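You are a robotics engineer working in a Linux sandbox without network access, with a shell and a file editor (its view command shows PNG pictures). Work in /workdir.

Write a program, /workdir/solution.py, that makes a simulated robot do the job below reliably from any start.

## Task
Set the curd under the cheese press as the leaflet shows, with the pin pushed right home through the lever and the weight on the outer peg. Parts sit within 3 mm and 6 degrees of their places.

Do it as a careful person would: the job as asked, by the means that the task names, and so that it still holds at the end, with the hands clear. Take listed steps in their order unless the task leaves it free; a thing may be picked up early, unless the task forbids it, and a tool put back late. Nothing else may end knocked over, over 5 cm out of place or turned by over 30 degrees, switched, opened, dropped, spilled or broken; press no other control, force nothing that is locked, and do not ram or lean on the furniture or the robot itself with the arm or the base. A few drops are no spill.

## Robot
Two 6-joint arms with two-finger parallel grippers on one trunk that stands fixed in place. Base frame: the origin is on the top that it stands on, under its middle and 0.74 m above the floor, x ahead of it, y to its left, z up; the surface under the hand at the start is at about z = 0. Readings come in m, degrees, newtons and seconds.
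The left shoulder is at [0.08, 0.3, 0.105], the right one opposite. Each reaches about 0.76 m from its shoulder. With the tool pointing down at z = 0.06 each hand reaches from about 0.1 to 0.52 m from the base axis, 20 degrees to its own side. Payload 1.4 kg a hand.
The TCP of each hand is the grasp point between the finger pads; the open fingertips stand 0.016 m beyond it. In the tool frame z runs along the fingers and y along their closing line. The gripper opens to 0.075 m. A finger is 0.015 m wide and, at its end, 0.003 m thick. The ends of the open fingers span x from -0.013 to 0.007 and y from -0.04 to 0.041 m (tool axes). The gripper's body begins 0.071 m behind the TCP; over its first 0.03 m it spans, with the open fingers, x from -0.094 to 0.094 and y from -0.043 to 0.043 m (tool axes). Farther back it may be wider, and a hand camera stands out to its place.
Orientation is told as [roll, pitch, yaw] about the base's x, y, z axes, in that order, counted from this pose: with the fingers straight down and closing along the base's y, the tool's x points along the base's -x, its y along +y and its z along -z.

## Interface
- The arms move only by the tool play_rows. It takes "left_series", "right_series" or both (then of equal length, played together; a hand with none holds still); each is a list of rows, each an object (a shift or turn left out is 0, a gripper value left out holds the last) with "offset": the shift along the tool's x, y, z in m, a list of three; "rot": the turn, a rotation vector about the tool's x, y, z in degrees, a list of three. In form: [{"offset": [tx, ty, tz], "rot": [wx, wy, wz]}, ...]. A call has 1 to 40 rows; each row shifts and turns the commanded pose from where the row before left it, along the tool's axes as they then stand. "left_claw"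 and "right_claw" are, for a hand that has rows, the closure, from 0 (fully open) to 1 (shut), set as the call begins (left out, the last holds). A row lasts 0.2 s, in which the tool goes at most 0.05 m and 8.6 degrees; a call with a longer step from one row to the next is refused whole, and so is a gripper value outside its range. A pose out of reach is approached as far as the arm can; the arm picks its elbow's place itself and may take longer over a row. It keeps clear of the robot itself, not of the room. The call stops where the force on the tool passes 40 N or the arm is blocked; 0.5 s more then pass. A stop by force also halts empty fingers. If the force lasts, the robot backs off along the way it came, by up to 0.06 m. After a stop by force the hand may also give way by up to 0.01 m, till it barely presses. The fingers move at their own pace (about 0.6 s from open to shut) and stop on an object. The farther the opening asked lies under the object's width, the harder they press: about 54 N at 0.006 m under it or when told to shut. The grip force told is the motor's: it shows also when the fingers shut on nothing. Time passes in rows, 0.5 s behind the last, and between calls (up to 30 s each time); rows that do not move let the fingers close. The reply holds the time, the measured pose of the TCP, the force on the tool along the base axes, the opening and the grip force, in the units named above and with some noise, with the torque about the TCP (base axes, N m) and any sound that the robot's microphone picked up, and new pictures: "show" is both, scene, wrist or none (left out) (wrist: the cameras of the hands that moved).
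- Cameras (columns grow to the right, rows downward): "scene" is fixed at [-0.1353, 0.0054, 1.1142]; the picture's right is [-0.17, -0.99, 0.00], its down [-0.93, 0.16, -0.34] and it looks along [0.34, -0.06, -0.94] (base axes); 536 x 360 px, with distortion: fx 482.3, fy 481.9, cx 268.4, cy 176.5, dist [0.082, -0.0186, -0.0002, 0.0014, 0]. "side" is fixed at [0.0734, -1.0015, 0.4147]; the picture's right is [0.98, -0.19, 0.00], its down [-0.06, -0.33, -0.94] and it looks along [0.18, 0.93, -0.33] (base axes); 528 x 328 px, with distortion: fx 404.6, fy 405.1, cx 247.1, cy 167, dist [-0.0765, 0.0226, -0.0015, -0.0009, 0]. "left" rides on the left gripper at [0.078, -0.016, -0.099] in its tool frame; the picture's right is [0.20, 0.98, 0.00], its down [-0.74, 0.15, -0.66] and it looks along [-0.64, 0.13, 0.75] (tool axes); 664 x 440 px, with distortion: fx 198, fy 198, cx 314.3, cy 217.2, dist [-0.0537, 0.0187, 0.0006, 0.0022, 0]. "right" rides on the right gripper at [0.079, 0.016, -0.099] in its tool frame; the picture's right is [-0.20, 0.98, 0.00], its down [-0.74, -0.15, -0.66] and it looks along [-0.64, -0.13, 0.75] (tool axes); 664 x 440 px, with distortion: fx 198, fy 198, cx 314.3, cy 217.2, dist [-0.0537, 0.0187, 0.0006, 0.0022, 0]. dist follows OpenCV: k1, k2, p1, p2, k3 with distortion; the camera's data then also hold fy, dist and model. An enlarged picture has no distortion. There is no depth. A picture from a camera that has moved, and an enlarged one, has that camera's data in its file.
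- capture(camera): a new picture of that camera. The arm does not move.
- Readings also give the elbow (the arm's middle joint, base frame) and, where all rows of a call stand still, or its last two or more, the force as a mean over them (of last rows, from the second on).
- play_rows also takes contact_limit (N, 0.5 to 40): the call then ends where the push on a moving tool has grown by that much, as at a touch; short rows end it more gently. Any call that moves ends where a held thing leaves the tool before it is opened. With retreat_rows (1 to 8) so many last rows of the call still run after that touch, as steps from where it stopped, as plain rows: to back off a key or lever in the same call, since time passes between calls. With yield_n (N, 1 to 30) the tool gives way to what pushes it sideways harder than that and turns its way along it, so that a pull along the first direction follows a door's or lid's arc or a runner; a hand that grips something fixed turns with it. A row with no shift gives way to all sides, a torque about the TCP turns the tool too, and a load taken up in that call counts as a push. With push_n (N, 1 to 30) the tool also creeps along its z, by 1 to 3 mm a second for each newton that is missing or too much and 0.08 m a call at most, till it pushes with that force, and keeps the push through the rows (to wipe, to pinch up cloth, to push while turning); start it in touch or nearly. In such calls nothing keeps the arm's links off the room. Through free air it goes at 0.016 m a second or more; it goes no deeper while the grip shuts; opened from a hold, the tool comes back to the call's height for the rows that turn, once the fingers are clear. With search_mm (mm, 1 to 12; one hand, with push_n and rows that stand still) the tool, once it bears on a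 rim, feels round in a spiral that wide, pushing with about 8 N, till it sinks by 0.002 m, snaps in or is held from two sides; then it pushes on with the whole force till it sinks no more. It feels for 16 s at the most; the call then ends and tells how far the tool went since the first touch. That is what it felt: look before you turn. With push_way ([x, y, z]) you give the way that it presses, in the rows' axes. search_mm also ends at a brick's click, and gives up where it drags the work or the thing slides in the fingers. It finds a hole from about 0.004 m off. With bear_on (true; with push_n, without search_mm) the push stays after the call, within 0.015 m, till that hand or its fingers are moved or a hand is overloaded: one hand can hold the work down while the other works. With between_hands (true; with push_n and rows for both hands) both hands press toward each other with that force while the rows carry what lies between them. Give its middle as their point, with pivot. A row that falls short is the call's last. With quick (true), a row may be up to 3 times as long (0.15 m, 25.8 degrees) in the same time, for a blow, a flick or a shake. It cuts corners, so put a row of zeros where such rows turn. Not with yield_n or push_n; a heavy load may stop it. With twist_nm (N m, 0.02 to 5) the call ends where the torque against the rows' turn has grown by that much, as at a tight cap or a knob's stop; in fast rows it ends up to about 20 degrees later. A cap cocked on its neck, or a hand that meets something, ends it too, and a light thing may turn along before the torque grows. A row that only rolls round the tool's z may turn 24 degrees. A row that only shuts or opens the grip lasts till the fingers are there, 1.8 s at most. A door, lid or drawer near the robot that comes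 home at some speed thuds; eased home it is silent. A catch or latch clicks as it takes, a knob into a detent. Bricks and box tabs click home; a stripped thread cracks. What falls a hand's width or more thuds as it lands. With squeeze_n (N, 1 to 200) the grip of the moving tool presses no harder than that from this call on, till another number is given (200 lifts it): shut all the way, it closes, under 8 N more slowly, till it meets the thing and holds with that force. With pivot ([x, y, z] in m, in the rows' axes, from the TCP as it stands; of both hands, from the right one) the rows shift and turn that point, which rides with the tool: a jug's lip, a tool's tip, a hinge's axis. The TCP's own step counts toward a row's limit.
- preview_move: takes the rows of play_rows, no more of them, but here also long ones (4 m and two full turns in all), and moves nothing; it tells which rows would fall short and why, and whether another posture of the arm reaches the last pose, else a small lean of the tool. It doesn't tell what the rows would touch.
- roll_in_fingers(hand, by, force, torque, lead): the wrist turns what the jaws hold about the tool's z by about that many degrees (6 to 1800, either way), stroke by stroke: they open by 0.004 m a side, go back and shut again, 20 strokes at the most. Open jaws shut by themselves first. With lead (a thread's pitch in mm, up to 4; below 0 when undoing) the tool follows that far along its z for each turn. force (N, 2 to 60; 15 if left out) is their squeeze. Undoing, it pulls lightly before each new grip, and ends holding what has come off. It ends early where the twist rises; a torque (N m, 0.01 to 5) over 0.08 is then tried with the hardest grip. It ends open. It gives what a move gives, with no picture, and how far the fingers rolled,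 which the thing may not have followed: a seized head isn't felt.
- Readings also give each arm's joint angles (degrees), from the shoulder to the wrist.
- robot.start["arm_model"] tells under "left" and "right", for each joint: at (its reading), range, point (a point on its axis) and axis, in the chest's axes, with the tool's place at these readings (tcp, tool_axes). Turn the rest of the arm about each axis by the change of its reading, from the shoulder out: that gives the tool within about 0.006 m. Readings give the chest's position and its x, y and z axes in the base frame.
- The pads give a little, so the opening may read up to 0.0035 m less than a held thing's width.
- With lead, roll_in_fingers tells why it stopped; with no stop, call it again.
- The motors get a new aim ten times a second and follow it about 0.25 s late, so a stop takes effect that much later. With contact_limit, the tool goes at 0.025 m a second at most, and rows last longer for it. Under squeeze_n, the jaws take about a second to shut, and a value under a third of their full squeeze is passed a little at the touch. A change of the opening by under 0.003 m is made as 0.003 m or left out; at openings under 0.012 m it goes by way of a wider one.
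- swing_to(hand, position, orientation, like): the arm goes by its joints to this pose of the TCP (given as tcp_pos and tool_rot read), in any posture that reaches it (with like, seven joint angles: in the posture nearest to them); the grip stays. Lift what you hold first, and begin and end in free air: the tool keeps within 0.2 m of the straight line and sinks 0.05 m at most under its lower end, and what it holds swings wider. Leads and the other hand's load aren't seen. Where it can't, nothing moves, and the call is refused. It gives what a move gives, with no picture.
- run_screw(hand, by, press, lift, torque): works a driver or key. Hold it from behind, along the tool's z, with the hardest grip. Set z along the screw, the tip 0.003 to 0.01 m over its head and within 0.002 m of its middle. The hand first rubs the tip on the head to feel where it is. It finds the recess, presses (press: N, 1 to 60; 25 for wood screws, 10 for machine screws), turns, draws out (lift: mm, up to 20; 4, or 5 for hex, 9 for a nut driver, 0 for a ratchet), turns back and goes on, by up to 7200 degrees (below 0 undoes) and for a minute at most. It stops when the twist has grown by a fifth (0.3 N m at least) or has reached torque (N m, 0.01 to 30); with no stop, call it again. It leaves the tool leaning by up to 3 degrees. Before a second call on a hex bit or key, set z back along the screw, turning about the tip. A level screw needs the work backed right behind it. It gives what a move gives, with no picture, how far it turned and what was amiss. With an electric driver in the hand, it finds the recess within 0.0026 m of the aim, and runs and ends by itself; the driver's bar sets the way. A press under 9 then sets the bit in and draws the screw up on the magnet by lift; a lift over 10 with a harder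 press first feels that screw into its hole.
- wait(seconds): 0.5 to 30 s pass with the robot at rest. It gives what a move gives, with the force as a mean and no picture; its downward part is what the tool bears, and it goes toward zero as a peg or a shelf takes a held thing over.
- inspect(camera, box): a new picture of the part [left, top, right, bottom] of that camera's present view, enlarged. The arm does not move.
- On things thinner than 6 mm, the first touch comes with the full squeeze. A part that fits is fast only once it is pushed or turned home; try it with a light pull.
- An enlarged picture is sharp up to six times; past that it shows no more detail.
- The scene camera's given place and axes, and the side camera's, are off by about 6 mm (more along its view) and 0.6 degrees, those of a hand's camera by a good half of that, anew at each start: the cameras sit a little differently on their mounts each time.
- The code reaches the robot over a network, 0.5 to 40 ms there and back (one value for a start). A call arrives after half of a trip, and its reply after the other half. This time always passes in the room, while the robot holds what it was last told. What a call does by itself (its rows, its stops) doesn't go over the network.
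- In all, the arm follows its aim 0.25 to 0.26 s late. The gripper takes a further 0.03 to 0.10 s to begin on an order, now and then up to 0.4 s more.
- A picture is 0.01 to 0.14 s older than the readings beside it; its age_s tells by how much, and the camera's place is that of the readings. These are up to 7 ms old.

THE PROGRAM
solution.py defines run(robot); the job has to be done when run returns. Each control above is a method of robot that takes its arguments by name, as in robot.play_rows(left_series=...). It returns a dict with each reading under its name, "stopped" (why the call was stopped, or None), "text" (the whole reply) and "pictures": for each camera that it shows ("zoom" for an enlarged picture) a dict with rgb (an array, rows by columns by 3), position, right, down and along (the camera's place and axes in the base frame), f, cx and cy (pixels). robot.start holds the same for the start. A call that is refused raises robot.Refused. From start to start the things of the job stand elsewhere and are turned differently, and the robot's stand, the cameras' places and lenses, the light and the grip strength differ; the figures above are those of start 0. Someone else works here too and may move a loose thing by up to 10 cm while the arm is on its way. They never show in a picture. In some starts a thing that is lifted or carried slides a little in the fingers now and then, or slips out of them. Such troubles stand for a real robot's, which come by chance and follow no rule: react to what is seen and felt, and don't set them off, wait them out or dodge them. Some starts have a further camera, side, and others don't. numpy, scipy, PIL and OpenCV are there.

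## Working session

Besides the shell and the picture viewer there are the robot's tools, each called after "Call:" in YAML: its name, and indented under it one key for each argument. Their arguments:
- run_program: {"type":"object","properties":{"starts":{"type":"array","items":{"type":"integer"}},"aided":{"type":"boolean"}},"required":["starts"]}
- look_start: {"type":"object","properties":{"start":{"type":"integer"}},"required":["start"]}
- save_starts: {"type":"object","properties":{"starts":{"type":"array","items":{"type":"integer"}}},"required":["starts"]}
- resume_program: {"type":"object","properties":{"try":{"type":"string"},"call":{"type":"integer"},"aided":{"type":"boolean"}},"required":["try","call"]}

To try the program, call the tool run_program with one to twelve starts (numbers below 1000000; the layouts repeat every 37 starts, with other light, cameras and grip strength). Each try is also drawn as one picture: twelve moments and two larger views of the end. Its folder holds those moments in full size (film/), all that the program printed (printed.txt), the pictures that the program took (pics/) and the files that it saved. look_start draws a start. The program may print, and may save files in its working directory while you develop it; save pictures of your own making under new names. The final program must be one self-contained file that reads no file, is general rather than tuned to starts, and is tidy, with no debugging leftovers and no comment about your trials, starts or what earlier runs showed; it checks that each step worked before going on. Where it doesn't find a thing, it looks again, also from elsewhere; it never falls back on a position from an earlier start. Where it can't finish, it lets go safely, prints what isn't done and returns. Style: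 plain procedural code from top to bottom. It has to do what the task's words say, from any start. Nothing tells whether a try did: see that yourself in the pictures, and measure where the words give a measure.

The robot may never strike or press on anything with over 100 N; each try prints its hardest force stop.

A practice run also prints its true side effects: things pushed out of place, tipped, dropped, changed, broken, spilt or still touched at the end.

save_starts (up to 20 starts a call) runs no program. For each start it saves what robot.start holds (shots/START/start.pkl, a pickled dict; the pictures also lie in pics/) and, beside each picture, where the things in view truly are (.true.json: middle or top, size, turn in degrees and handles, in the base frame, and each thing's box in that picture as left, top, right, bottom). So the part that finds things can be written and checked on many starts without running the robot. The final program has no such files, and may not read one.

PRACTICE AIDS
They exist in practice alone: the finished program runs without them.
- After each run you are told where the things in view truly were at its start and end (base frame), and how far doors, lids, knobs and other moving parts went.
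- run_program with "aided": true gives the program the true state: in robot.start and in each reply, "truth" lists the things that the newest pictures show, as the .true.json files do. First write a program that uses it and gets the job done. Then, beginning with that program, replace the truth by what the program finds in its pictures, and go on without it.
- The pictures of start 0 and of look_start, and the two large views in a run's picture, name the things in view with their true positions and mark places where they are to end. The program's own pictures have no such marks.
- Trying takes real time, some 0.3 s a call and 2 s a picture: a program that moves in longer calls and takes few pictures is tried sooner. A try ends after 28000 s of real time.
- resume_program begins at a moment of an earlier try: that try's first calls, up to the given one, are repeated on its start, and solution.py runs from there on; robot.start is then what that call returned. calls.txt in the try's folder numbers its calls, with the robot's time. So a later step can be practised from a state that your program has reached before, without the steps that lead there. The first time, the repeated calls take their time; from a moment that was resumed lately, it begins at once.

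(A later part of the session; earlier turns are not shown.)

```bash
cd /workdir; cat src/f_search.py src/g_survey.py
```

```text
# ---------------------------------------------------------------- finding things in a view

# Ranges of brightness, red over green and green over blue, as logarithms relative to the bare table.
COLOURS = {"wood": ((-1.6, 0.14, 0.14), (0.6, 0.42, 0.5)), "brass": ((-1.5, 0.05, 0.45), (0.8, 0.5, 1.8)),
           "orange": ((-1, 0.35, 0.42), (0.4, 0.6, 0.8)), "red": ((-1.5, 0.5, -0.25), (0.4, 2, 0.3)),
           "cream": ((0, -0.1, 0.03), (1.4, 0.1, 0.16)), "white": ((0.15, -0.14, -0.14), (1.4, 0.08, 0.08)),
           "grey": ((-2.5, -0.1, -0.12), (1.2, 0.12, 0.1)), "black": ((-3, -0.12, -0.14), (-0.25, 0.12, 0.08))}
PLACE_STEP = 0.0035
ANY_WAY, FACING = np.arange(0, 360, 20) * DEG, np.arange(-110, -69, 20) * DEG


def lying(name, rot=np.eye(4), lift=0.0, spins=(0,)):
    """Poses of a thing, turned so and resting at that height, with its first solid over the origin."""
    key = (rot @ BODIES[name]["solids"][0]["at"])[:3, 3]
    rest = shift((-key[0], -key[1], lift - carry(rot, BODIES[name]["skin"])[:, 2].min())) @ rot
    return [turn(2, spin) @ rest for spin in spins]


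USUAL_LIES = {name: lying(name) for name in ("dish", "mould", "follower", "rod", "weight", "slate")}
USUAL_LIES.update({name: lying(name, spins=FACING) for name in ("press", "leaflet", "cheeses")})
USUAL_LIES.update({name: lying(name, spins=ANY_WAY) for name in ("lever rest", "pin rest")})
USUAL_LIES["rod rest"] = lying("rod rest", spins=ANY_WAY[:5])
USUAL_LIES["curd"] = lying("curd") + lying("curd", lift=7 * MM) + lying("curd", turn(1, 13 * DEG), spins=ANY_WAY[::3])
USUAL_LIES["pin"] = lying("pin", turn(1, 90 * DEG), spins=ANY_WAY)
USUAL_LIES["lever"] = lying("lever", lift=14 * MM, spins=ANY_WAY)
ODD_LIES = {
    "dish": lying("dish", turn(1, 11 * DEG), spins=ANY_WAY[::2]),
    "mould": lying("mould", turn(1, 90 * DEG), spins=ANY_WAY[:9]),
    "curd": lying("curd", turn(1, 90 * DEG), spins=ANY_WAY[:9]),
    "follower": lying("follower", DOWN) + sum([lying("follower", turn(1, tilt * DEG), spins=ANY_WAY) for tilt in (20, 90, 120)], []),
    "rod": lying("rod", DOWN) + lying("rod", lift=6 * MM) + lying("rod", turn(1, 83 * DEG), spins=ANY_WAY),
    "lever": sum([lying("lever", turn(*how), spins=ANY_WAY) for how in ((0, 0), (0, 70 * DEG), (0, -70 * DEG), (1, 5 * DEG), (1, -5 * DEG))], []),
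    "pin": lying("pin") + lying("pin", turn(1, 98 * DEG), spins=ANY_WAY) + lying("pin", turn(1, 90 * DEG), 13 * MM, ANY_WAY),
    "weight": lying("weight", DOWN) + lying("weight", turn(1, 90 * DEG), spins=ANY_WAY),
}
FOUND, SURE = 0.38, 0.55


def table_colour(view, others):
    height, width = view["rgb"].shape[:2]
    pixel = grid(np.linspace(5, width - 5, 30), np.linspace(5, height - 5, 20))
    eye, rays = view["at"][:3, 3], rays_through(view, pixel)
    points = eye - rays * eye[2] / np.minimum(rays[:, 2:], -1e-3)
    bare = in_picture(view, pixel) & (abs(points[:, :2] - (0.3, 0)) < (0.4, 0.65)).all(1) & in_sight(eye, points, others + view["hiders"])
    return np.median(sample(view["log"], pixel[bare] if bare.sum() > 10 else pixel), axis=0)


def toned(view, reference):
    """The view with its colours told relative to the bare table's."""
    tone = cv2.GaussianBlur(view["log"], (0, 0), 1.2)
    tone -= reference
    return dict(view, tone=cv2.transform(tone, np.array([[1 / 3, 1 / 3, 1 / 3], [1, -1, 0], [0, 1, -1]])))


def colour_mask(view, colour):
    if colour not in view["cache"]:
        view["cache"][colour] = cv2.inRange(view["tone"], *COLOURS[colour])
    return view["cache"][colour]


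def colour_match(view, shape, frame, others):
    """The share of a shape's visible surface that has its colours, and the share of the shape that is in view."""
    eye, skin, others = view["at"][:3, 3], carry(frame, shape["skin"]), others + view["hiders"]
    corners = pixels(view, skin)
    shown = in_picture(view, corners) & in_sight(eye, skin + 2 * MM * unit(eye - skin), others)
    pixel = grid(*np.linspace(corners.min(0).clip(0), np.minimum(corners.max(0), view["rgb"].shape[1::-1]), 36).T)
    rays = rays_through(view, pixel)
    depths = np.array([ray_depth(solid, eye, rays, 0.5 * MM) for solid in placed(shape["solids"], frame)])
    hit = np.isfinite(depths.min(0)) & in_picture(view, pixel)
    hit[hit] = in_sight(eye, eye + rays[hit] * (depths.min(0)[hit, None] - 2 * MM), others)
    right = np.concatenate([sample(colour_mask(view, solid["colour"]), pixel[hit & (depths.argmin(0) == k)])
                            for k, solid in enumerate(shape["solids"]) if solid["colour"]])
    return right.sum() / 255 / max(len(right), 1), shown.mean()


def scan(view, shape, seed, frames, others, blur):
    """How well the shape's edges match the view at each of the poses near the seed."""
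    points, _, normal, weight = outline(view, shape, seed, others)
    if len(points) < 8:
        return np.zeros(len(frames))
    few = np.linspace(0, len(points) - 1, min(len(points), 70)).round().astype(int)
    sizes, local, total = pixel_sizes(view, points[few]), carry(inverse(seed), points), np.zeros(len(frames))
    for size in np.unique(sizes):
        band = few[sizes == size]
        for batch in batches(len(frames), 1000):
            total[batch] += edge_match(view, pixels(view, carry(frames[batch], local[band])), normal[band], blur / size) @ weight[band]
    return total / max(weight[few].sum(), 20)


def spun(shape, seed, places, step, half_turn):
    """The seed pose moved to each of the places, and spun a little about its first solid."""
    key = (seed @ shape["solids"][0]["at"])[:3, 3] * (1, 1, 0)
    reach = np.linalg.norm((carry(seed, shape["skin"]) - key)[:, :2], axis=1).max()
    spins = turn(2, span(half_turn, 1.5 * step / reach)) @ shift(-key) @ seed
    return (shift(np.pad(places, ((0, 0), (0, 1))))[:, None] @ spins).reshape(-1, 4, 4)


def backdrop(view, points, others):
    """A discount for points that show against a known thing, whose edges may deceive."""
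    eye = view["at"][:3, 3]
    behind = eye + (points - eye) * (eye[2] - MM) / np.maximum(eye[2] - points[:, 2:], 0.02)
    return np.where(in_sight(eye, behind, others + view["hiders"]), 1, 0.7)


def candidates(view, name, lies, places, others, step):
    """The best-matching poses, spread over the places, where the thing's colour shows."""
    shape, eye = BODIES[name], view["at"][:3, 3]
    key_solid = shape["solids"][0]
    mask = cv2.blur(colour_mask(view, key_solid["colour"]), (9, 9))
    found, free = [], {}
    for lie in lies:
        height = round((lie @ key_solid["at"])[2, 3], 3)
        if height not in free:
            keys = np.pad(places, ((0, 0), (0, 1)), constant_values=height)
            keys = keys[(sample(mask, pixels(view, keys)) > 100) & in_picture(view, pixels(view, keys))]
            keys = keys[in_sight(eye, keys, others + view["hiders"], -2 * MM)]
            free[height] = keys[:, :2], backdrop(view, keys, others)
        spots, discount = free[height]
        patches = spots // (0.2 * eye[2]) @ (1, 1000)
        for patch in np.unique(patches):
            here = patches == patch
            seed = shift(np.r_[spots[here].mean(0), 0]) @ lie
            frames = spun(shape, seed, spots[here], step, 9 * DEG * (len(lies) > 1))
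            scores = scan(view, shape, seed, frames, others, 0.7 * step).reshape(here.sum(), -1) * discount[here, None]
            found.append((scores.max(), frames[scores.argmax()].copy()))
    found.sort(key=lambda item: -item[0])
    return [frame for _, frame in found[:40] if not overlaps(name, frame, others)][:8]


def merit(view, name, frame, others, share):
    """How sure it is that the thing lies so, from 0 to 1."""
    shape = BODIES[name]
    colours, shown = colour_match(view, shape, frame, others)
    edges = scan(view, shape, frame, frame[None], others, MM)[0]
    discount = backdrop(view, carry(frame, shape["skin"]), others).mean()
    return (share + max(edges, 0)) / 2 * min(1, 0.2 + 1.3 * colours) * min(1, 0.3 + 0.9 * shown) * discount


def overlaps(name, frame, others):
    """Whether a thing would be partly inside another."""
    skin = carry(frame, BODIES[name]["skin"])
    near = [solid for solid in others if distance_to(solid, frame[:3, 3]) < 2 * BODIES[name]["size"]]
    depth = np.min([distance_to(solid, skin) for solid in near] + [np.ones(len(skin))], axis=0)
    return depth.min() < -6 * MM or (depth < -0.5 * MM).mean() > 0.15


def search(view, name, lies, places, others, step):
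    """The likeliest pose of a thing that lies in one of these ways at one of the places, and its merit."""
    shape, best = BODIES[name], (0, None)
    for frame in candidates(view, name, lies, places, others, step):
        key = (frame @ shape["solids"][0]["at"])[:2, 3]
        frames = spun(shape, frame, key + grid(span(step, step / 3), span(step, step / 3)), step / 3, 2 * DEG)
        frame = frames[scan(view, shape, frame, frames, others, step / 4).argmax()]
        prior = frame, spread((5 * MM, 5 * MM, 1.5 * MM), np.array([2, 2, 5]) * DEG)
        frame, _, share = fit_pose(shape, frame, view, others, prior, (2, 1.5, 1))
        best = max(best, (merit(view, name, frame, others, share), frame), key=lambda item: item[0])
    return best


def search_any_way(cell, view, name, places, others):
    """Search for a thing as it usually lies; failing that, as it may lie after a fall, also on the press's board."""
    finds = [search(view, name, USUAL_LIES[name], places, others, PLACE_STEP)]
    if finds[0][0] < SURE and name in ODD_LIES:
        board = placed(BODIES["press"]["solids"], cell["things"]["press"])[0]
        on_board = distance_to(board, np.pad(places, ((0, 0), (0, 1)), constant_values=0.01)) < 0
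        raised = shift(21 * MM * Z) @ (USUAL_LIES[name] + ODD_LIES[name])
        for lies, where in ((ODD_LIES[name], places), (raised, places[on_board])):
            worth, frame = search(view, name, lies, where, others, PLACE_STEP)
            finds.append((0.9 * worth, frame))
    return max(finds, key=lambda find: find[0])


def refit(view, name, frame, others):
    """Fit a thing anew that is about where it was thought to be. Gives its merit, its pose and the share of its edges found."""
    shape, tilts = BODIES[name], span(1, 1) * 4 * MM / BODIES[name]["size"]
    turns = grid([0], span(6, 2) * DEG, span(4, 2) * DEG) if name == "lever" else grid(tilts, tilts, [0])
    turned = frame @ shift(shape["middle"]) @ twist(np.pad(turns, ((0, 0), (3, 0)))) @ shift(-shape["middle"])
    starts, fits = [frame], []
    for height in span(0.014, 0.007):
        frames = shift(grid(span(0.012, 0.002), span(0.012, 0.002), [height]))[:, None] @ turned
        above = carry(turned, shape["skin"])[..., 2].min(1) + height > -5 * MM
        if above.any():
            scores = scan(view, shape, frame, frames[:, above].reshape(-1, 4, 4), others, 1.5 * MM).reshape(len(frames), -1)
            starts.append(frames[:, above].reshape(-1, 4, 4)[(scores - 0.2 * abs(turns[above]).sum(1)).argmax()])
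    for start in starts:
        prior = start, spread_at(start, start @ shift(shape["middle"]), spread((4 * MM, 4 * MM, 3 * MM), 3 * DEG))
        fitted, _, share = fit_pose(shape, start, view, others, prior, (4, 3, 2, 1.5, 1, 0.7))
        fits.append((merit(view, name, fitted, others, share) * (1 if start is frame else 0.95), fitted, share))
    return max(fits, key=lambda fit: fit[0])


# ---------------------------------------------------------------- the scene camera

SEARCH_ORDER = ("leaflet", "cheeses", "dish", "curd", "lever", "follower", "pin", "slate", "weight", "mould",
                "pin rest", "rod rest", "lever rest", "rod")
# The room that the arms may use, about the press.
WALLS = [block((450, -900, 0), (650, 900, 900)), block((-700, 680, 0), (650, 900, 900)), block((-700, -950, 0), (650, -750, 900))]


def robot_solids(cell):
    return TRUNK + [solid for arm in cell["arms"].values() for solid in arm_solids(arm)]


def table_places(step):
    return grid(np.arange(-0.02, 0.7, step), np.arange(-0.68, 0.68, step))


def scene_view(cell):
    """The table as the scene camera shows it, joined from enlarged pictures."""
    robot, picture = cell["robot"], cell["robot"].start["pictures"]["scene"]
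    view = make_view(picture, cell["scene"], [])
    pixel = pixels(view, np.pad(table_places(0.02), ((0, 0), (0, 1))))
    pixel = pixel[in_picture(view, pixel)]
    size = np.array(picture["rgb"].shape[1::-1])
    tile = size * 1.1 * MM / pixel_sizes(view, 0.3 * X)
    low, high = pixel.min(0), pixel.max(0)
    counts = np.ceil((high - low) / tile / 0.95).astype(int)
    tiles = []
    for corner in grid(*[np.linspace(low[k], high[k] - tile[k], counts[k]) for k in (0, 1)]):
        if ((pixel > corner) & (pixel < corner + tile)).all(1).sum() > 3:
            box = np.r_[corner - 4, corner + tile + 4].clip(0, np.tile(size, 2)).round().astype(int).tolist()
            tiles.append(robot.inspect(camera="scene", box=box)["pictures"]["zoom"])
    view = plan_view(tiles, cell["scene"], robot_solids(cell))
    return toned(view, table_colour(view, thing_solids(cell)))


def levelled(frame):
    """The pose set upright on the table."""
    return shift(frame[:3, 3] * (1, 1, 0)) @ turn(2, np.arctan2(frame[1, 0], frame[0, 0]))


def tidy_pose(name, frame):
    """A turned part's pose with its y axis level, and quite upright if it nearly is."""
    if name == "lever" or name not in ODD_LIES:
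        return frame
    axis, middle = frame[:3, 2], BODIES[name]["middle"]
    if abs(axis[2]) > np.cos(3 * DEG):
        axis = Z * np.sign(axis[2])
    rot = turn(2, np.arctan2(axis[1], axis[0])) @ turn(1, np.arccos(axis[2]))
    return shift(middle_of(name, frame)) @ rot @ shift(-middle)


def find_press(cell, view):
    """Find the press, and correct the scene camera so that the press stands level and the arms' feet are where they belong."""
    worth, press = search(view, "press", USUAL_LIES["press"], table_places(0.008), [], 0.008)
    if worth < 0.25:
        raise Trouble("the press is not to be seen")
    prior = press, spread((0.01, 0.01, 0.015), np.array([0.7, 0.7, 3]) * DEG)
    press = fit_pose(BODIES["press"], press, view, [], prior, (4, 3, 2, 2, 1, 1))[0]
    mend = levelled(press) @ inverse(press)
    level = dict(view, at=mend @ view["at"], hiders=MAST + [solid for arm in cell["arms"].values() for solid in arm_solids(arm)])
    nudges = grid(span(0.045, 0.002), span(0.045, 0.002), [0], [0], [0], span(1.2 * DEG, 0.3 * DEG))
    feet = twist(nudges[(scan(level, FEET, np.eye(4), twist(nudges), [], 2 * MM) - 150 * nudges[:, 5] ** 2).argmax()])
    feet, _, share = fit_pose(FEET, feet, level, [], (feet, spread((0.01, 0.01, 1e-5), (1e-5, 1e-5, 0.3 * DEG))), (3, 2, 1))
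    say("feet", np.round(untwist(feet) * UNITS, 1), round(share, 2))  #dbg
    if share > 0.4:
        mend = inverse(feet) @ mend
    view["at"], cell["scene"] = mend @ view["at"], mend @ cell["scene"]
    cell["things"]["press"] = levelled(mend @ press)
    cell["walls"] = placed(WALLS, shift(cell["things"]["press"][:3, 3]))


def find_things(cell, view, names):
    """Find these things anew. One that does not show is taken to be hidden where it was."""
    before = {name: cell["things"].pop(name) for name in names if name in cell["things"]}
    for name in names:
        places = table_places(PLACE_STEP)
        for empty in cell["empty"].get(name, []):
            places = places[np.linalg.norm(places - empty[:2], axis=1) > 0.02]
        worth, frame = search_any_way(cell, view, name, places, thing_solids(cell))
        cell.setdefault("worth", {})[name] = worth  #dbg
        if worth > FOUND:
            cell["things"][name] = tidy_pose(name, frame)
    for name, frame in before.items():
        cell["things"].setdefault(name, frame)


def survey(cell):
    """Lean both arms back, and find all that is not yet in the press."""
    for arm in cell["arms"].values():
        park(cell, arm)
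    view = scene_view(cell)
    if "press" not in cell["things"]:
        find_press(cell, view)
    find_things(cell, view, [name for name in SEARCH_ORDER if name not in cell["fitted"]])
    say("survey", {k: round(float(v), 2) for k, v in cell["worth"].items()})  #dbg
    snap("survey", view, cell["things"])  #dbg
```

```bash
cd /workdir; cat src/h_hand.py
```

```text
# ---------------------------------------------------------------- the hands' cameras

CLEAR_RAY = unit(np.array([0, -0.4, 1]))


def ready_arms(cell):
    return [arm for arm in cell["arms"].values() if arm["calibrated"]]


def hand_view(cell, arm, points):
    """A picture from a hand's camera, enlarged so that it just shows the points."""
    lens, at = cell["robot"].start["pictures"][arm["hand"]], tool_pose(arm) @ camera_mount(arm)
    local = carry(inverse(at), points)
    flat = (local[:, :2] / np.maximum(local[:, 2:], 0.02)).clip(-1.8, 1.8)
    matrix = np.array([[lens["f"], 0, lens["cx"]], [0, lens["f"], lens["cy"]], [0, 0, 1]])
    size = np.array(lens["rgb"].shape[1::-1])
    pixel = cv2.projectPoints(np.pad(flat, ((0, 0), (0, 1)), constant_values=1), 0 * X, 0 * X, matrix, np.array(lens["dist"]))[0]
    pixel = pixel[:, 0].clip(0, size)
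    half = size / 2 * np.clip(((np.ptp(pixel, axis=0) + 16) / size).max(), 1 / 6, 1)
    middle = ((pixel.min(0) + pixel.max(0)) / 2).clip(half, size - half)
    box = np.r_[middle - half, middle + half].round().astype(int).tolist()
    picture = cell["robot"].inspect(camera=arm["hand"], box=box)["pictures"]["zoom"]
    hiders = TRUNK + list(COLUMNS.values()) + placed(gripper_solids(max(arm["gap"], 0)), tool_pose(arm))
    view = make_view(picture, at, hiders)
    if not arm["calibrated"]:
        arm["tones"].append(table_colour(view, thing_solids(cell)))
    return toned(view, np.median(arm["tones"], axis=0))


def surroundings(name, frame, margin):
    """Points that take in a thing with a margin round it."""
    return (carry(frame, BODIES[name]["skin"])[:, None] + margin * np.vstack([np.eye(3), -np.eye(3)])).reshape(-1, 3)


def visible_others(cell, arm, name):
    held = placed(BODIES[arm["held"]]["solids"], tool_pose(arm) @ arm["grip"]) if arm["held"] not in (None, name) else []
    return thing_solids(cell, [name]) + held


def camera_spread(view, frame, along, about):
    """Covariance of a thing's apparent pose, from that of the camera."""
    return spread_at(frame, view["at"], spread(along, about))


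def sight_press(cell, arm, view, roughly):
    """Where the press appears to be in a hand's view, what the view tells of that, and the share of its edges found."""
    shape, press, others = BODIES["press"], cell["things"]["press"], visible_others(cell, arm, "press")
    if not roughly:
        prior = press, camera_spread(view, press, 1.2 * MM, 0.3 * DEG)
        return fit_pose(shape, press, view, others, prior, (4, 2.5, 1.5, 1, 1))
    turns = np.pad(grid(span(8, 0.7), span(8, 0.7), span(7.5, 1.5)) * DEG, ((0, 0), (3, 0)))
    frames = view["at"] @ twist(turns) @ inverse(view["at"]) @ press
    frame = frames[scan(view, shape, press, frames, [], 3 * MM).argmax()]
    prior = frame, camera_spread(view, frame, 15 * MM, 3 * DEG)
    return fit_pose(shape, frame, view, [], prior, (10, 7, 5, 3, 2, 1.5, 1, 1))


def fit_errors(arm, press):
    """The arm's errors that best explain all its sightings of the press."""
    q, seen, weights = [np.array(column) for column in zip(*arm["sightings"])]

    def misfits(scaled):
        trial = dict(arm, errors=USUAL_ERRORS + scaled * ERROR_SPREAD, load=0)
        gaps = gap_between(press, true_frames(trial, q)[-1] @ camera_mount(trial) @ seen)
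        return np.r_[(weights @ gaps[..., None]).ravel(), scaled]

    best = least_squares(misfits, (arm["errors"] - USUAL_ERRORS) / ERROR_SPREAD, loss="soft_l1", f_scale=2, max_nfev=15)
    arm["errors"] = USUAL_ERRORS + best.x * ERROR_SPREAD
    say("  misfit", np.round(np.linalg.norm(best.fun[:-24].reshape(-1, 6), axis=1), 1))  #dbg


def lookouts(cell, arm, point, near, far):
    """Free postures in which the hand's camera has the point in clear view."""
    toward = np.arctan2(*(point - SHOULDER[arm["hand"]])[1::-1])
    q = cell["dice"].uniform([-55, -25, 35, 105, -45, -85], [55, 70, 145, 180, 45, 85], (30000, 6)) * DEG + (toward, 0, 0, 0, 0, 0)
    q[:, 3] -= q[:, 1] + q[:, 2]
    q = q[joint_room(arm, q) > 8 * DEG]
    cameras = true_frames(arm, q)[-1] @ camera_mount(arm)
    local = carry(inverse(cameras), [point])[:, 0]
    distance = np.linalg.norm(local, axis=1)
    good = (unit(local) @ CLEAR_RAY > 0.95) & (distance > near) & (distance < far) & (cameras[:, 2, 3] - point[2] > 0.5 * distance)
    q = q[good][:300]
    return q[clearance(arm, q, obstacles(cell, arm)) > (0.03 if arm["calibrated"] else 0.055)]


def viewpoints(cell, arm, name, frame):
    """Two postures, unlike each other, from which the hand's camera sees a part well."""
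    middle, near = middle_of(name, frame), 0.12 + 0.6 * BODIES[name]["size"]
    options = lookouts(cell, arm, middle, near, near + 0.12)[:60]
    eyes = (true_frames(arm, options)[-1] @ camera_mount(arm))[:, :3, 3]
    shown = np.array([in_sight(eye, carry(frame, BODIES[name]["skin"]), thing_solids(cell, [name])).mean() for eye in eyes])
    end_on = (unit(eyes - middle) @ frame[:3, :3]) ** 2 @ ((0.9, 0, 0.4) if name == "lever" else (0, 0, 0.7))
    worth = shown * (1 - end_on) / (1 + 0.5 * joint_distance(options, arm["q"]))
    for _ in range(min(2, len(options))):
        best = worth.argmax()
        yield options[best]
        worth *= np.where(np.linalg.norm(eyes - eyes[best], axis=1) < 0.08, 0.3, 1)


def calibrate(cell, arm):
    """Look at the press from postures as unlike each other as can be, and fit the arm's errors to what is seen."""
    press = cell["things"]["press"]
    middle = press[:3, 3] + 0.05 * Z
    options = lookouts(cell, arm, middle, 0.2, max(0.36, 0.75 * np.linalg.norm(middle - SHOULDER[arm["hand"]])))
    visited = [np.r_[np.median(options[:, 0]), READY[1:]]]
    for _ in range(14):
        unlike = np.linalg.norm((options[:, None] - visited) * (1.3, 1, 1, 1.3, 1.3, 0.8), axis=2).min(1)
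        goal = options[unlike.argmin() if len(visited) == 1 else unlike.argmax()]
        visited.append(goal)
        travel(cell, arm, goal)
        view = hand_view(cell, arm, surroundings("press", press, 0.04 if len(arm["sightings"]) < 3 else 0.015))
        frame, told, share = sight_press(cell, arm, view, True)
        say("calibrate", arm["hand"], np.degrees(arm["q"]).round(), np.round(gap_between(press, frame) * UNITS, 1), round(share, 2))  #dbg
        snap("cal", view, {"press": frame}, q=arm["q"])  #dbg
        if share > 0.5:
            doubt = np.linalg.inv(told + np.eye(6)) + camera_spread(view, frame, 0.3 * MM, 0.08 * DEG)
            arm["sightings"].append((arm["q"], inverse(view["at"]) @ frame, np.linalg.inv(np.linalg.cholesky(doubt))))
            fit_errors(arm, press)
        if len(arm["sightings"]) == 9:
            break
    if len(arm["sightings"]) < 4:
        raise Trouble(f"the {arm['hand']} hand's camera does not make out the press")
    arm["calibrated"] = True
    say("errors", np.round(arm["errors"] * np.r_[[1 / DEG] * 12, UNITS, UNITS], 2))  #dbg


def search_near(cell, arm, name, point, radius):
    """Search the hand's view for a part round about a point. Gives the best find's merit and pose."""
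    others = visible_others(cell, arm, name)
    view = hand_view(cell, arm, point + grid([-radius, 0, radius], [-radius, 0, radius], [0, 0.04]))
    places = table_places(PLACE_STEP)
    worth, frame = search_any_way(cell, view, name, places[np.linalg.norm(places - point[:2], axis=1) < 1.15 * radius], others)
    say("search near", name, round(worth, 2))  #dbg
    snap("wide_" + name, view, {name: frame})  #dbg
    return worth, frame


def look_again(cell, arm, name):
    """Update a loose part's pose with the hand's camera, looking round about if it has been moved. Tells if it was still there."""
    frame = cell["things"][name]
    middle = middle_of(name, frame)
    view = hand_view(cell, arm, surroundings(name, frame, 0.02))
    worth, found, _ = refit(view, name, frame, visible_others(cell, arm, name))
    say("look", name, round(worth, 2), np.round(gap_between(frame, found) * UNITS, 1), np.round(carry(found, [BODIES[name]["middle"]])[0] * 1000, 1))  #dbg
    snap("look_" + name, view, {name: found})  #dbg
    rival, elsewhere = search_near(cell, arm, name, middle * (1, 1, 0), 0.1 + BODIES[name]["size"]) if worth < SURE else (0, None)
    if max(worth, rival) < FOUND:
        del cell["things"][name]
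        cell["empty"].setdefault(name, []).append((frame @ BODIES[name]["solids"][0]["at"])[:3, 3])
        cell["lost at"] = middle * (1, 1, 0)
        raise Trouble(f"the {name} is not where it was")
    there = worth > max(FOUND, rival - 0.05)
    cell["things"][name] = tidy_pose(name, found if there else elsewhere)
    return there


def look_around(cell, name):
    """Search for a part with the hands' cameras, beginning where the scene camera does not see the table."""
    places = np.pad(table_places(0.02), ((0, 0), (0, 1)), constant_values=0.015)
    places = places[abs(places[:, 1] - cell["things"]["press"][1, 3]) < 0.66]
    hiders = robot_solids(cell) + thing_solids(cell)
    view = make_view(cell["robot"].start["pictures"]["scene"], cell["scene"], [])
    wanted = np.where(in_sight(cell["scene"][:3, 3], places, hiders) & in_picture(view, pixels(view, places)), 1.0, 5.0)
    wanted *= np.min([distance_to(solid, places) for solid in hiders], axis=0) > 0
    wanted *= 1 + 20 * np.exp(-(np.linalg.norm(places - cell["lost at"], axis=1) / 0.15) ** 2)
    near = np.linalg.norm(places[::3, None] - places, axis=2) < 0.15
    for _ in range(20):
        best = (near @ wanted).argmax()
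        point = places[3 * best] * (1, 1, 0)
        arm = min(ready_arms(cell), key=lambda arm: abs(np.linalg.norm(point - SHOULDER[arm["hand"]]) - 0.33))
        make_way(cell, arm)
        options = lookouts(cell, arm, point, 0.22, 0.38)
        wanted[near[best]] *= 0.3
        if len(options):
            travel(cell, arm, options[0])
            worth, frame = search_near(cell, arm, name, point, 0.17)
            if worth > FOUND:
                cell["things"][name] = tidy_pose(name, frame)
                return
            wanted[near[best] & in_sight((tool_pose(arm) @ camera_mount(arm))[:3, 3], places, thing_solids(cell) + TRUNK)] *= 0.1
    raise Trouble(f"the {name} is nowhere to be seen")


def fit_held(view, shape, start, pads, others, doubt):
    """Fit a held part, which can slide and swing about the pads. Gives how well it fits, and its pose."""
    frame, _, share = fit_pose(shape, start, view, others, (start, spread_at(start, pads, doubt)), (3, 2, 1.5, 1, 0.7, 0.5))
    colours, shown = colour_match(view, shape, frame, others)
    return share * min(1, 0.5 + colours) * min(1, 0.4 + 1.5 * shown), frame


def measure_grip(cell, arm):
    """Find how the held part sits in the fingers, where it may have slid or swung. Tells if it was made out."""
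    name, tool = arm["held"], tool_pose(arm)
    if not holding(arm):
        raise Trouble(f"the {name} is no longer held as it should be")
    shape, guess, others = BODIES[name], tool @ arm["grip"], thing_solids(cell)
    if name == "curd":
        shape = squeezed_curd(arm["grip"][1, :3], arm["gap"] / arm["width"])
    pads = tool @ PADS
    doubt = spread(np.array([3, 1.5, 3]) * MM, np.array([3 if arm["width"] < 5 * MM else 1, 4, 1]) * DEG, tool[:3, :3])
    view = hand_view(cell, arm, surroundings(name, guess, 0.01))
    worth, frame = fit_held(view, shape, guess, pads, others, doubt)
    snap("grip_" + name, view, dict(cell["things"], **{name: frame}), tool=tool, gap=arm["gap"], guess=guess, width=arm["width"], name=name)  #dbg
    first = worth  #dbg
    for slide, swings, lead in ((0.01, [0], 0.05), (0.03, span(80, 20), 0.15)):
        if worth > 0.75:
            break
        if slide > 0.01:
            view = hand_view(cell, arm, surroundings(name, guess, slide))
            worth = fit_held(view, shape, frame, pads, others, doubt / 25)[0]
        slips = grid(span(slide, 0.002), [0], span(slide, 0.002), [0], span(11 * DEG, 1.5 * MM / shape["size"]), [0])
        rivals = []
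        for swing in swings:
            seed = pads @ turn(1, swing * DEG) @ inverse(pads) @ guess
            frames = pads @ twist(slips) @ inverse(pads) @ seed
            scores = scan(view, shape, seed, frames, others, 1.2 * MM) - np.linalg.norm(slips * (3, 0, 3, 0, 0.2, 0), axis=1)
            rivals.append(fit_held(view, shape, frames[scores.argmax()], pads, others, doubt))
        rival = max(rivals, key=lambda fit: fit[0])
        if rival[0] > worth + lead:
            worth, frame = rival
        snap("gripw_" + name, view, dict(cell["things"], **{name: rival[1]}), tool=tool, gap=arm["gap"], guess=guess, width=arm["width"], name=name) if slide > 0.01 else 0  #dbg
    say("grip", name, round(first, 2), round(worth, 2), np.round(untwist(inverse(pads) @ frame @ inverse(guess) @ pads) * UNITS, 1), arm["gap"])  #dbg
    if worth > 0.35:
        arm["grip"] = inverse(tool) @ frame
    return worth > 0.35


def press_offset(cell, arm):
    """How the press appears displaced to this arm as it now stands, and the covariance of that."""
    press = cell["things"]["press"]
    view = hand_view(cell, arm, surroundings("press", press, 0.005))
    seen, told, share = sight_press(cell, arm, view, False)
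    say("press", round(share, 2), np.round(gap_between(press, seen) * UNITS, 1))  #dbg
    snap("press", view, {"press": seen}, q=arm["q"])  #dbg
    doubt = np.linalg.inv(told + np.linalg.inv(camera_spread(view, press, 1.2 * MM, 0.3 * DEG)))
    return seen @ inverse(press), doubt + camera_spread(view, press, 0.2 * MM, 0.05 * DEG)


def view_on_press(cell, arm, name, offset):
    """A close view of a thing on the press, its expected pose in that view, and what may hide it."""
    frame = offset @ cell["things"][name]
    view = hand_view(cell, arm, surroundings(name, frame, 0.012))
    others = placed(thing_solids(cell, [name]), offset) + visible_others(dict(cell, things={}), arm, name)
    return view, frame, others


def sight_host(cell, arm, name, offset, doubt):
    """Where a thing that is to take the next part appears to this arm, given how the press appears to it."""
    if name == "press":
        return offset @ cell["things"][name]
    view, frame, others = view_on_press(cell, arm, name, offset)
    along, about = ((0.6, 0.6, 0.5), (0.4, 0.25, 1.5)) if name == "lever" else ((0.7, 0.7, 0.3), 0.3)
    prior = frame, spread_at(frame, cell["things"]["press"], doubt) + spread(np.array(along) * MM, np.array(about) * DEG, frame[:3, :3])
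    found, _, share = fit_pose(BODIES[name], frame, view, others, prior, (6, 5, 4) * (name == "lever") + (3, 2, 1.5, 1, 0.7))
    say("host", name, round(share, 2), np.round(gap_between(frame, found) * UNITS, 1))  #dbg
    snap("host_" + name, view, {name: found})  #dbg
    if share < 0.3:
        cell["upset"] = True
        raise Trouble(f"the {name} is no longer in its place")
    # The play in the stack's joints is used to keep it over the middle of the press.
    inward = ((offset @ cell["things"]["press"])[:3, 3] - found[:3, 3]) * (1, 1, 0) * (name != "lever")
    return shift(unit(inward) * min(np.linalg.norm(inward), 0.7 * MM)) @ found


def fit_in_mould(view, seat, others):
    """Fit the curd within the little play that the mould leaves it. Gives its pose and the share of its edges found."""
    shape, frames = BODIES["curd"], shift(grid(span(2 * MM, MM), span(2 * MM, MM), [0])) @ seat
    starts = frames[np.argsort(-scan(view, shape, seat, frames, others, 0.5 * MM))[:3]]
    fits = [fit_pose(shape, start, view, others, (start, spread(MM, DEG)), (2, 1.5, 1, 0.7)) for start in starts]
    return max(fits, key=lambda fit: fit[2])[::2]


def sight_placed(cell, arm, name):
    """Update the pose of a part that should be in its seat, or forget it if it does not show there."""
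    offset, _ = press_offset(cell, arm)
    cell["things"][name] = seat_of(cell, name)
    view, frame, others = view_on_press(cell, arm, name, offset)
    if name == "curd":
        found, share = fit_in_mould(view, frame, others)
        shows = share > 0.5
    else:
        _, found, share = refit(view, name, frame, others)
        shows = share > 0.4 and colour_match(view, BODIES[name], found, others)[0] > 0.25
    say("placed", name, shows, np.round(share, 2), np.round(untwist(inverse(frame) @ found) * UNITS, 1))  #dbg
    snap("on_" + name, view, dict(cell["things"], **{name: found}), name=name, guess=frame)  #dbg
    cell["things"][name] = inverse(offset) @ found
    if not shows:
        del cell["things"][name]
```

```bash
cd /workdir; cat src/i_plan.py
```

```text
# ---------------------------------------------------------------- the parts, and how to hold them

def hold(merit, width, point, depth, ways=np.eye(4)):
    """Grips (tool poses in a part's frame) that close on a point of it, so far up the fingers, with any lean. In mm."""
    pad = np.array([1.25 - depth / 2, 0, 16 - depth]) * MM
    grips = (shift(np.array(point) * MM) @ ways).reshape(-1, 1, 4, 4) @ turn(1, np.arange(0, 360, 10) * DEG) @ shift(-pad)
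    return [(grip, width * MM, merit) for grip in grips.reshape(-1, 4, 4)]


def part(host, seat, entry, squeeze, mass, *holds):
    """A part goes into its seat on the host over the last stretch (entry, in mm) of its way there."""
    return dict(host=host, seat=seat, entry=entry * MM, squeeze=squeeze, mass=mass, holds=[np.array(c) for c in zip(*sum(holds, []))])


BY_ENDS = turn(0, 90 * DEG)
EITHER_WAY = turn(2, np.radians([0, 180]))
PARTS = {
    "dish": part("press", shift(20 * MM * Z), 6, 30, 0.1, hold(0, 3.5, (0, 48.7, 15), 7), hold(0, 3.5, (0, -48.7, 15), 7)),
    "mould": part("dish", shift(3.7 * MM * Z), 19, 25, 0.1, hold(0, 60, (0, 0, 52), 12), hold(-0.15, 60, (0, 0, 59), 7),
                  hold(-1, 3.5, (0, 28.5, 61), 8), hold(-1, 3.5, (0, -28.5, 61), 8)),
    "curd": part("mould", np.eye(4), 70, 4, 0.1, hold(0, 50.4, (0, 0, 41), 6), hold(-2, 48, (0, 0, 24), 4, BY_ENDS)),
    "follower": part("mould", shift(48 * MM * Z), 22, 30, 0.03, hold(0, 24, (0, 0, 29), 7), hold(-0.1, 24, (0, 0, 31), 4),
                     hold(-1.5, 52, (0, 0, 7), 4)),
    "rod": part("follower", shift(22 * MM * Z), 14, 30, 0.08, hold(0, 24, (0, 0, 41), 8), hold(-0.1, 24, (0, 0, 41), 5),
                hold(-0.7, 18, (0, 0, 24), 5), hold(-2, 44, (0, 0, 22), 5, BY_ENDS)),
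    "lever": part("press", shift(HINGE), 30, 50, 0.1, *[hold(-abs(x - 105) / 100, 14, (x, 0, 0), 7, EITHER_WAY) for x in (60, 80, 100, 120)],
                  *[hold(-0.5, 22, (x, 0, 0), 5, BY_ENDS @ EITHER_WAY) for x in (45, 65, 120, 132)]),
    "pin": part("press", shift(HINGE - 20.7 * MM * Y) @ turn(0, -np.pi / 2), 47, 60, 0.03, hold(0, 20, (0, 0, -12), 7),
                hold(-0.1, 20, (0, 0, -12), 4), hold(-0.7, 8, (0, 0, 12), 4), hold(-2, 67, (0, 0, 13.6), 6, BY_ENDS)),
    "weight": part("lever", shift((PEGS[1], 0, 14 * MM)), 16, 60, 0.5, hold(0, 45, (0, 0, 26), 14), hold(-0.2, 45, (0, 0, 30), 9),
                   hold(-2, 45, (0, 0, 22.5), 12, BY_ENDS)),
}
SPINS = {name: turn(2, np.arange(0, 1 if name == "lever" else 360, 15) * DEG) for name in PARTS}
# Tool poses, in the pin's frame, at which the shut fingertips meet the back of its head.
PUSHES = shift(-20 * MM * Z) @ turn(1, span(60, 15) * DEG) @ shift(np.array([-1, 0, -16]) * MM)
HOVER = 12 * MM
# The lever goes in level or, where the hand cannot rise so high, with this share of its way made by rocking on the rod.
ROCKS = np.array([0, 0.4, 0.75])
ROD_TOP = shift((0.102, 0, -0.011))
# How the weight moves as the lever takes its load.
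SAG = np.array([0.5 * MM, 0, -4.5 * MM, 0, 1.5 * DEG, 0])


def opening(width):
    return np.where(width < 10 * MM, 14.5 * MM, np.minimum(OPEN, width + 13 * MM))


def holding(arm):
    return 0.6 * arm["width"] < arm["gap"] < arm["width"] + 3.5 * MM


def swung(angle):
    """The tool turned about its closing line through the pads."""
    return PADS @ turn(1, angle) @ inverse(PADS)


def held_grips(arm, swings=(0,)):
    return inverse(arm["grip"]) @ swung(swings), np.full(len(swings), arm["width"])


def seat_of(cell, name):
    return cell["things"][PARTS[name]["host"]] @ PARTS[name]["seat"]


def way_out(name, seat):
    """The direction in which a part leaves its seat."""
    return -seat[:3, 2] if name == "pin" else seat[:3, 2]


def backed_out(name, seat, stretch):
    """The poses that a part may have so far out of its seat."""
    if name == "lever":
        return seat @ shift(stretch * np.outer(1 - ROCKS, Z)) @ ROD_TOP @ turn(1, stretch * ROCKS / 0.087) @ inverse(ROD_TOP)
    return shift(stretch * way_out(name, seat)) @ seat @ SPINS[name]


def seat_error(name, seat, frame):
    """How far a part stands out of its seat, how far it is beside it, and its tilt."""
    local = inverse(seat) @ frame
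    tilt = np.linalg.norm(untwist(local)[3:]) if name == "lever" else np.arccos(min(local[2, 2], 1))
    return (frame[:3, 3] - seat[:3, 3]) @ way_out(name, seat), np.linalg.norm(local[:2, 3]), tilt


def rate_routes(cell, arm, name, routes, able, gaps):
    """How comfortable it is for the arm to pass through each route of tool poses (grips x spins); -inf if it cannot."""
    scores = np.full(able.shape, -np.inf)
    q = joints_for(arm, routes[able])
    room = joint_room(arm, q).min(-1)
    reached = room > -5 * DEG
    able[able] = reached
    if able.any():
        q, room, tools = q[reached], room[reached], routes[able][:, 0]
        other = cell["arms"][HANDS[arm["hand"] == "left"]]
        solids = TRUNK + cell["walls"] + arm_solids(dict(other, q=LEANING_BACK[-1])) + thing_solids(cell, [name])
        frames = true_frames(arm, q.reshape(-1, 6))
        pairs = finger_pair(np.repeat(gaps[able.nonzero()[0]], q.shape[1]))
        own = np.minimum(own_clearance(frames, pairs), own_clearance(frames, PALM_BALLS)) + 8 * MM
        rest = np.min([link_clearance(frames, solids), ball_clearance(frames[-1], PALM_BALLS, solids), own], axis=0)
        fingers, rest = [values.reshape(len(q), -1).min(1) for values in (ball_clearance(frames[-1], pairs, solids, 0.01), rest)]
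        ease = np.minimum(room / (15 * DEG), 1) + np.minimum(fingers / (5 * MM), 1) + np.minimum(rest / 0.025, 1)
        strain = abs(q[:, 0, 4:] * (0.15, 0.08)).sum(1) + 0.3 * abs(np.arccos(-tools[:, 2, 2].clip(-1, 1)) - 20 * DEG)
        strain += 3 * (np.linalg.norm(tools[:, :3, 3] - SHOULDER[arm["hand"]], axis=1) - 0.42).clip(0)
        for shunned, reach, cost in arm["shunned"]:
            strain += np.where(miss(tools, shunned) < reach, cost, 0)
        tight = (room < 4 * DEG) | (fingers < 0.8 * MM) | (rest < 7 * MM)
        scores[able] = np.where((fingers > -1.5 * MM) & (rest > 2 * MM), ease - strain - 2 * tight + 25 * room.clip(None, 0), -np.inf)
    return scores


def on_table_ratings(cell, arm, name, frame, grips, widths):
    """Ratings for taking a part from this pose or setting it down there, and the routes from there outward."""
    tools = frame @ SPINS[name] @ grips[:, None]
    routes = np.stack([tools, shift(0.04 * Z) @ tools, tools @ shift(-0.02 * Z), tools @ shift(-0.06 * Z)], 2)
    slant = abs(tools[..., 2, 1])
    return rate_routes(cell, arm, name, routes, (tools[..., 2, 2] < -0.2) & (slant < 0.55), opening(widths)) - 1.5 * slant, routes


def held_back(name, grips):
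    """How far above its seat the curd is let go, as the fingers do not fit into the mould."""
    if name != "curd":
        return np.zeros(len(grips))
    return PARTS[name]["entry"] + 4 * MM - carry(grips, FINGER_BALLS[:, :3])[..., 2].min(1)


def seat_ratings(cell, arm, name, grips, widths):
    """Ratings for putting a part into its seat, and the routes from there outward."""
    seat, entry, short = seat_of(cell, name), PARTS[name]["entry"], held_back(name, grips)
    rocks, retreat = (ROCKS, 0.02) if name == "lever" else (np.zeros(1), 0.045)
    lowest = shift(short[:, None, None] * Z) @ backed_out(name, seat, 3 * MM * (name == "pin")) @ grips[:, None]
    hover = backed_out(name, seat, entry + HOVER) @ grips[:, None]
    routes = np.stack([lowest, lowest @ shift(-retreat / 2 * Z), lowest @ shift(-retreat * Z), shift(0.022 * np.outer(1 - rocks, Z)) @ hover, hover], 2)
    able = (lowest[..., 2, 2] < 0.3) & (short < 0.75 * entry)[:, None]
    ratings = rate_routes(cell, arm, name, routes, able, opening(widths)) - 0.8 * rocks
    if name == "pin":  # seen end on, the camera cannot tell how it points
        ratings -= 6 * (abs(unit(carry(grips, [MOUNT[arm["hand"]][:3, 3]]))[..., 2]) - 0.75).clip(0)
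    return ratings, routes


def usable_holds(name):
    """The grips in which only the fingers' pads meet the part, with their widths and merits."""
    grips, widths, merits = PARTS[name]["holds"]
    solids, lifted = placed(BODIES[name]["solids"], shift(Z)), shift(Z) @ grips
    free = np.min([ball_clearance(lifted @ shift(-back * Z), balls, solids)
                   for back in (0, 0.02) for balls in (PALM_BALLS, finger_pair(opening(widths)))], axis=0) > 1.5 * MM
    near_lens = 0.06 - ball_clearance(lifted, PALM_BALLS[-2:] * (1, 1, 1, 0), solids)
    return grips[free], widths[free], (merits - 25 * near_lens)[free]


def best_agreed(cell, arm, ratings, routes):
    """The index of the best-rated route to which the robot agrees, or None. It becomes the arm's aim."""
    ratings = ratings.copy()
    stand_up(cell, arm)
    for _ in range(40):
        best = np.unravel_index(ratings.argmax(), ratings.shape)
        if ratings[best] == -np.inf:
            break
        arm["aim"] = routes[best][0]
        if robot_agrees(cell, arm, routes[best][0]) and robot_agrees(cell, arm, routes[best][-1]):
            say("plan", arm["hand"], round(ratings[best], 2), best[0], np.degrees(joints_for(arm, arm["aim"])).round(), "vetoes", _)  #dbg
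            return best
        arm["shunned"].append((arm["aim"], 16 * MM, np.inf))
        ratings[miss(routes[:, :, 0], arm["aim"]) < 16 * MM] = -np.inf
    return None


def plan_take(cell, arm, name, spot, nearby):
    """The best route for taking a part in order to put it into its seat, or down at a spot, and the part's width there."""
    grips, widths, merits = usable_holds(name)
    taking, routes = on_table_ratings(cell, arm, name, cell["things"][name], grips, widths)
    putting, _ = seat_ratings(cell, arm, name, grips, widths) if spot is None else on_table_ratings(cell, arm, name, spot, grips, widths)
    ratings = taking + (putting.max(1) + merits)[:, None]
    if nearby:
        ratings -= np.minimum(30 * miss(routes[:, :, 0], arm["aim"]), 0.7) + 0.3 * (widths != arm["width"])[:, None]
    best = best_agreed(cell, arm, ratings, routes)
    if best is None:
        raise Trouble(f"the {name} cannot be taken as planned")
    return routes[best], widths[best[0]]


def free_spots(cell, name, lies, near):
    """Poses on the table in which a part would lie well clear of everything, roughly in order of their distance from a point."""
    places = cell["dice"].uniform((0.1, -0.45, 0), (0.5, 0.45, 0), (900, 3))
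    places = places[np.argsort(np.linalg.norm(places - near, axis=1) + cell["dice"].uniform(0, 0.25, len(places)))]
    frames = shift(places) @ np.array(lies)[cell["dice"].integers(len(lies), size=len(places))]
    skin = carry(frames, BODIES[name]["skin"][::3])
    solids = TRUNK + BASES + cell["walls"] + thing_solids(cell, [name])
    return frames[np.min([distance_to(solid, skin).min(1) for solid in solids], axis=0) > 0.025]


def steady_lies(name):
    return USUAL_LIES[name] if name == "pin" else lying(name, spins=ANY_WAY if name == "lever" else [0])


def side_lies(name, frame):
    """Lies on its side, for a part that is not the right way up."""
    return lying(name, turn(1, (83 if name == "rod" else 90) * DEG), spins=ANY_WAY) if frame[2, 2] < 0.7 and name != "lever" else []


def choose_move(cell, name, later):
    """The arm that is to take a part, and a spot to set it down at if it is better taken from there to its seat.

    Later is the cell as it will be at the part's turn.
    """
    grips, widths, merits = usable_holds(name)
    arms, frame = ready_arms(cell), cell["things"][name]

    def taking(state, at):
        return np.array([on_table_ratings(state, arm, name, at, grips, widths)[0].max(1) for arm in arms])

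    seating = np.array([seat_ratings(later, arm, name, grips, widths)[0].max(1) for arm in arms]) + merits
    now = taking(cell, frame)
    direct = ((now if later is cell else taking(later, frame)) + seating).max(1)
    best = direct.max() + 1.5 + cell["relays"], arms[(direct - [0.3 * parked(arm) for arm in arms]).argmax()], None
    between = 0.22 * X + np.mean([SHOULDER[arms[ratings.max(1).argmax()]["hand"]] for ratings in (now, seating)], axis=0) * (1, 1, 0)
    for lies, count, cost in ((steady_lies(name), 90, 0), (side_lies(name, frame), 40, 2)):
        if lies and best[0] < 5 - cost and now.max() > -np.inf:
            for tried, spot in enumerate(free_spots(later, name, lies, between)[:count]):
                there = taking(later, spot)
                first, second = (now + there + merits).max(1), (there + seating).max()
                rating = min(first.max() + 0.5, max(second, -5 - 10 * np.linalg.norm(spot[:3, 3] - between))) - cost
                if rating > best[0]:
                    best = rating, arms[first.argmax()], spot
                if best[0] > 5.5 - 0.04 * tried:
                    break
    say("choose", name, direct.round(2), round(best[0], 2), best[1]["hand"], None if best[2] is None else np.round(untwist(best[2]) * UNITS))  #dbg
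    return (None, None) if best[0] == -np.inf else best[1:]
```

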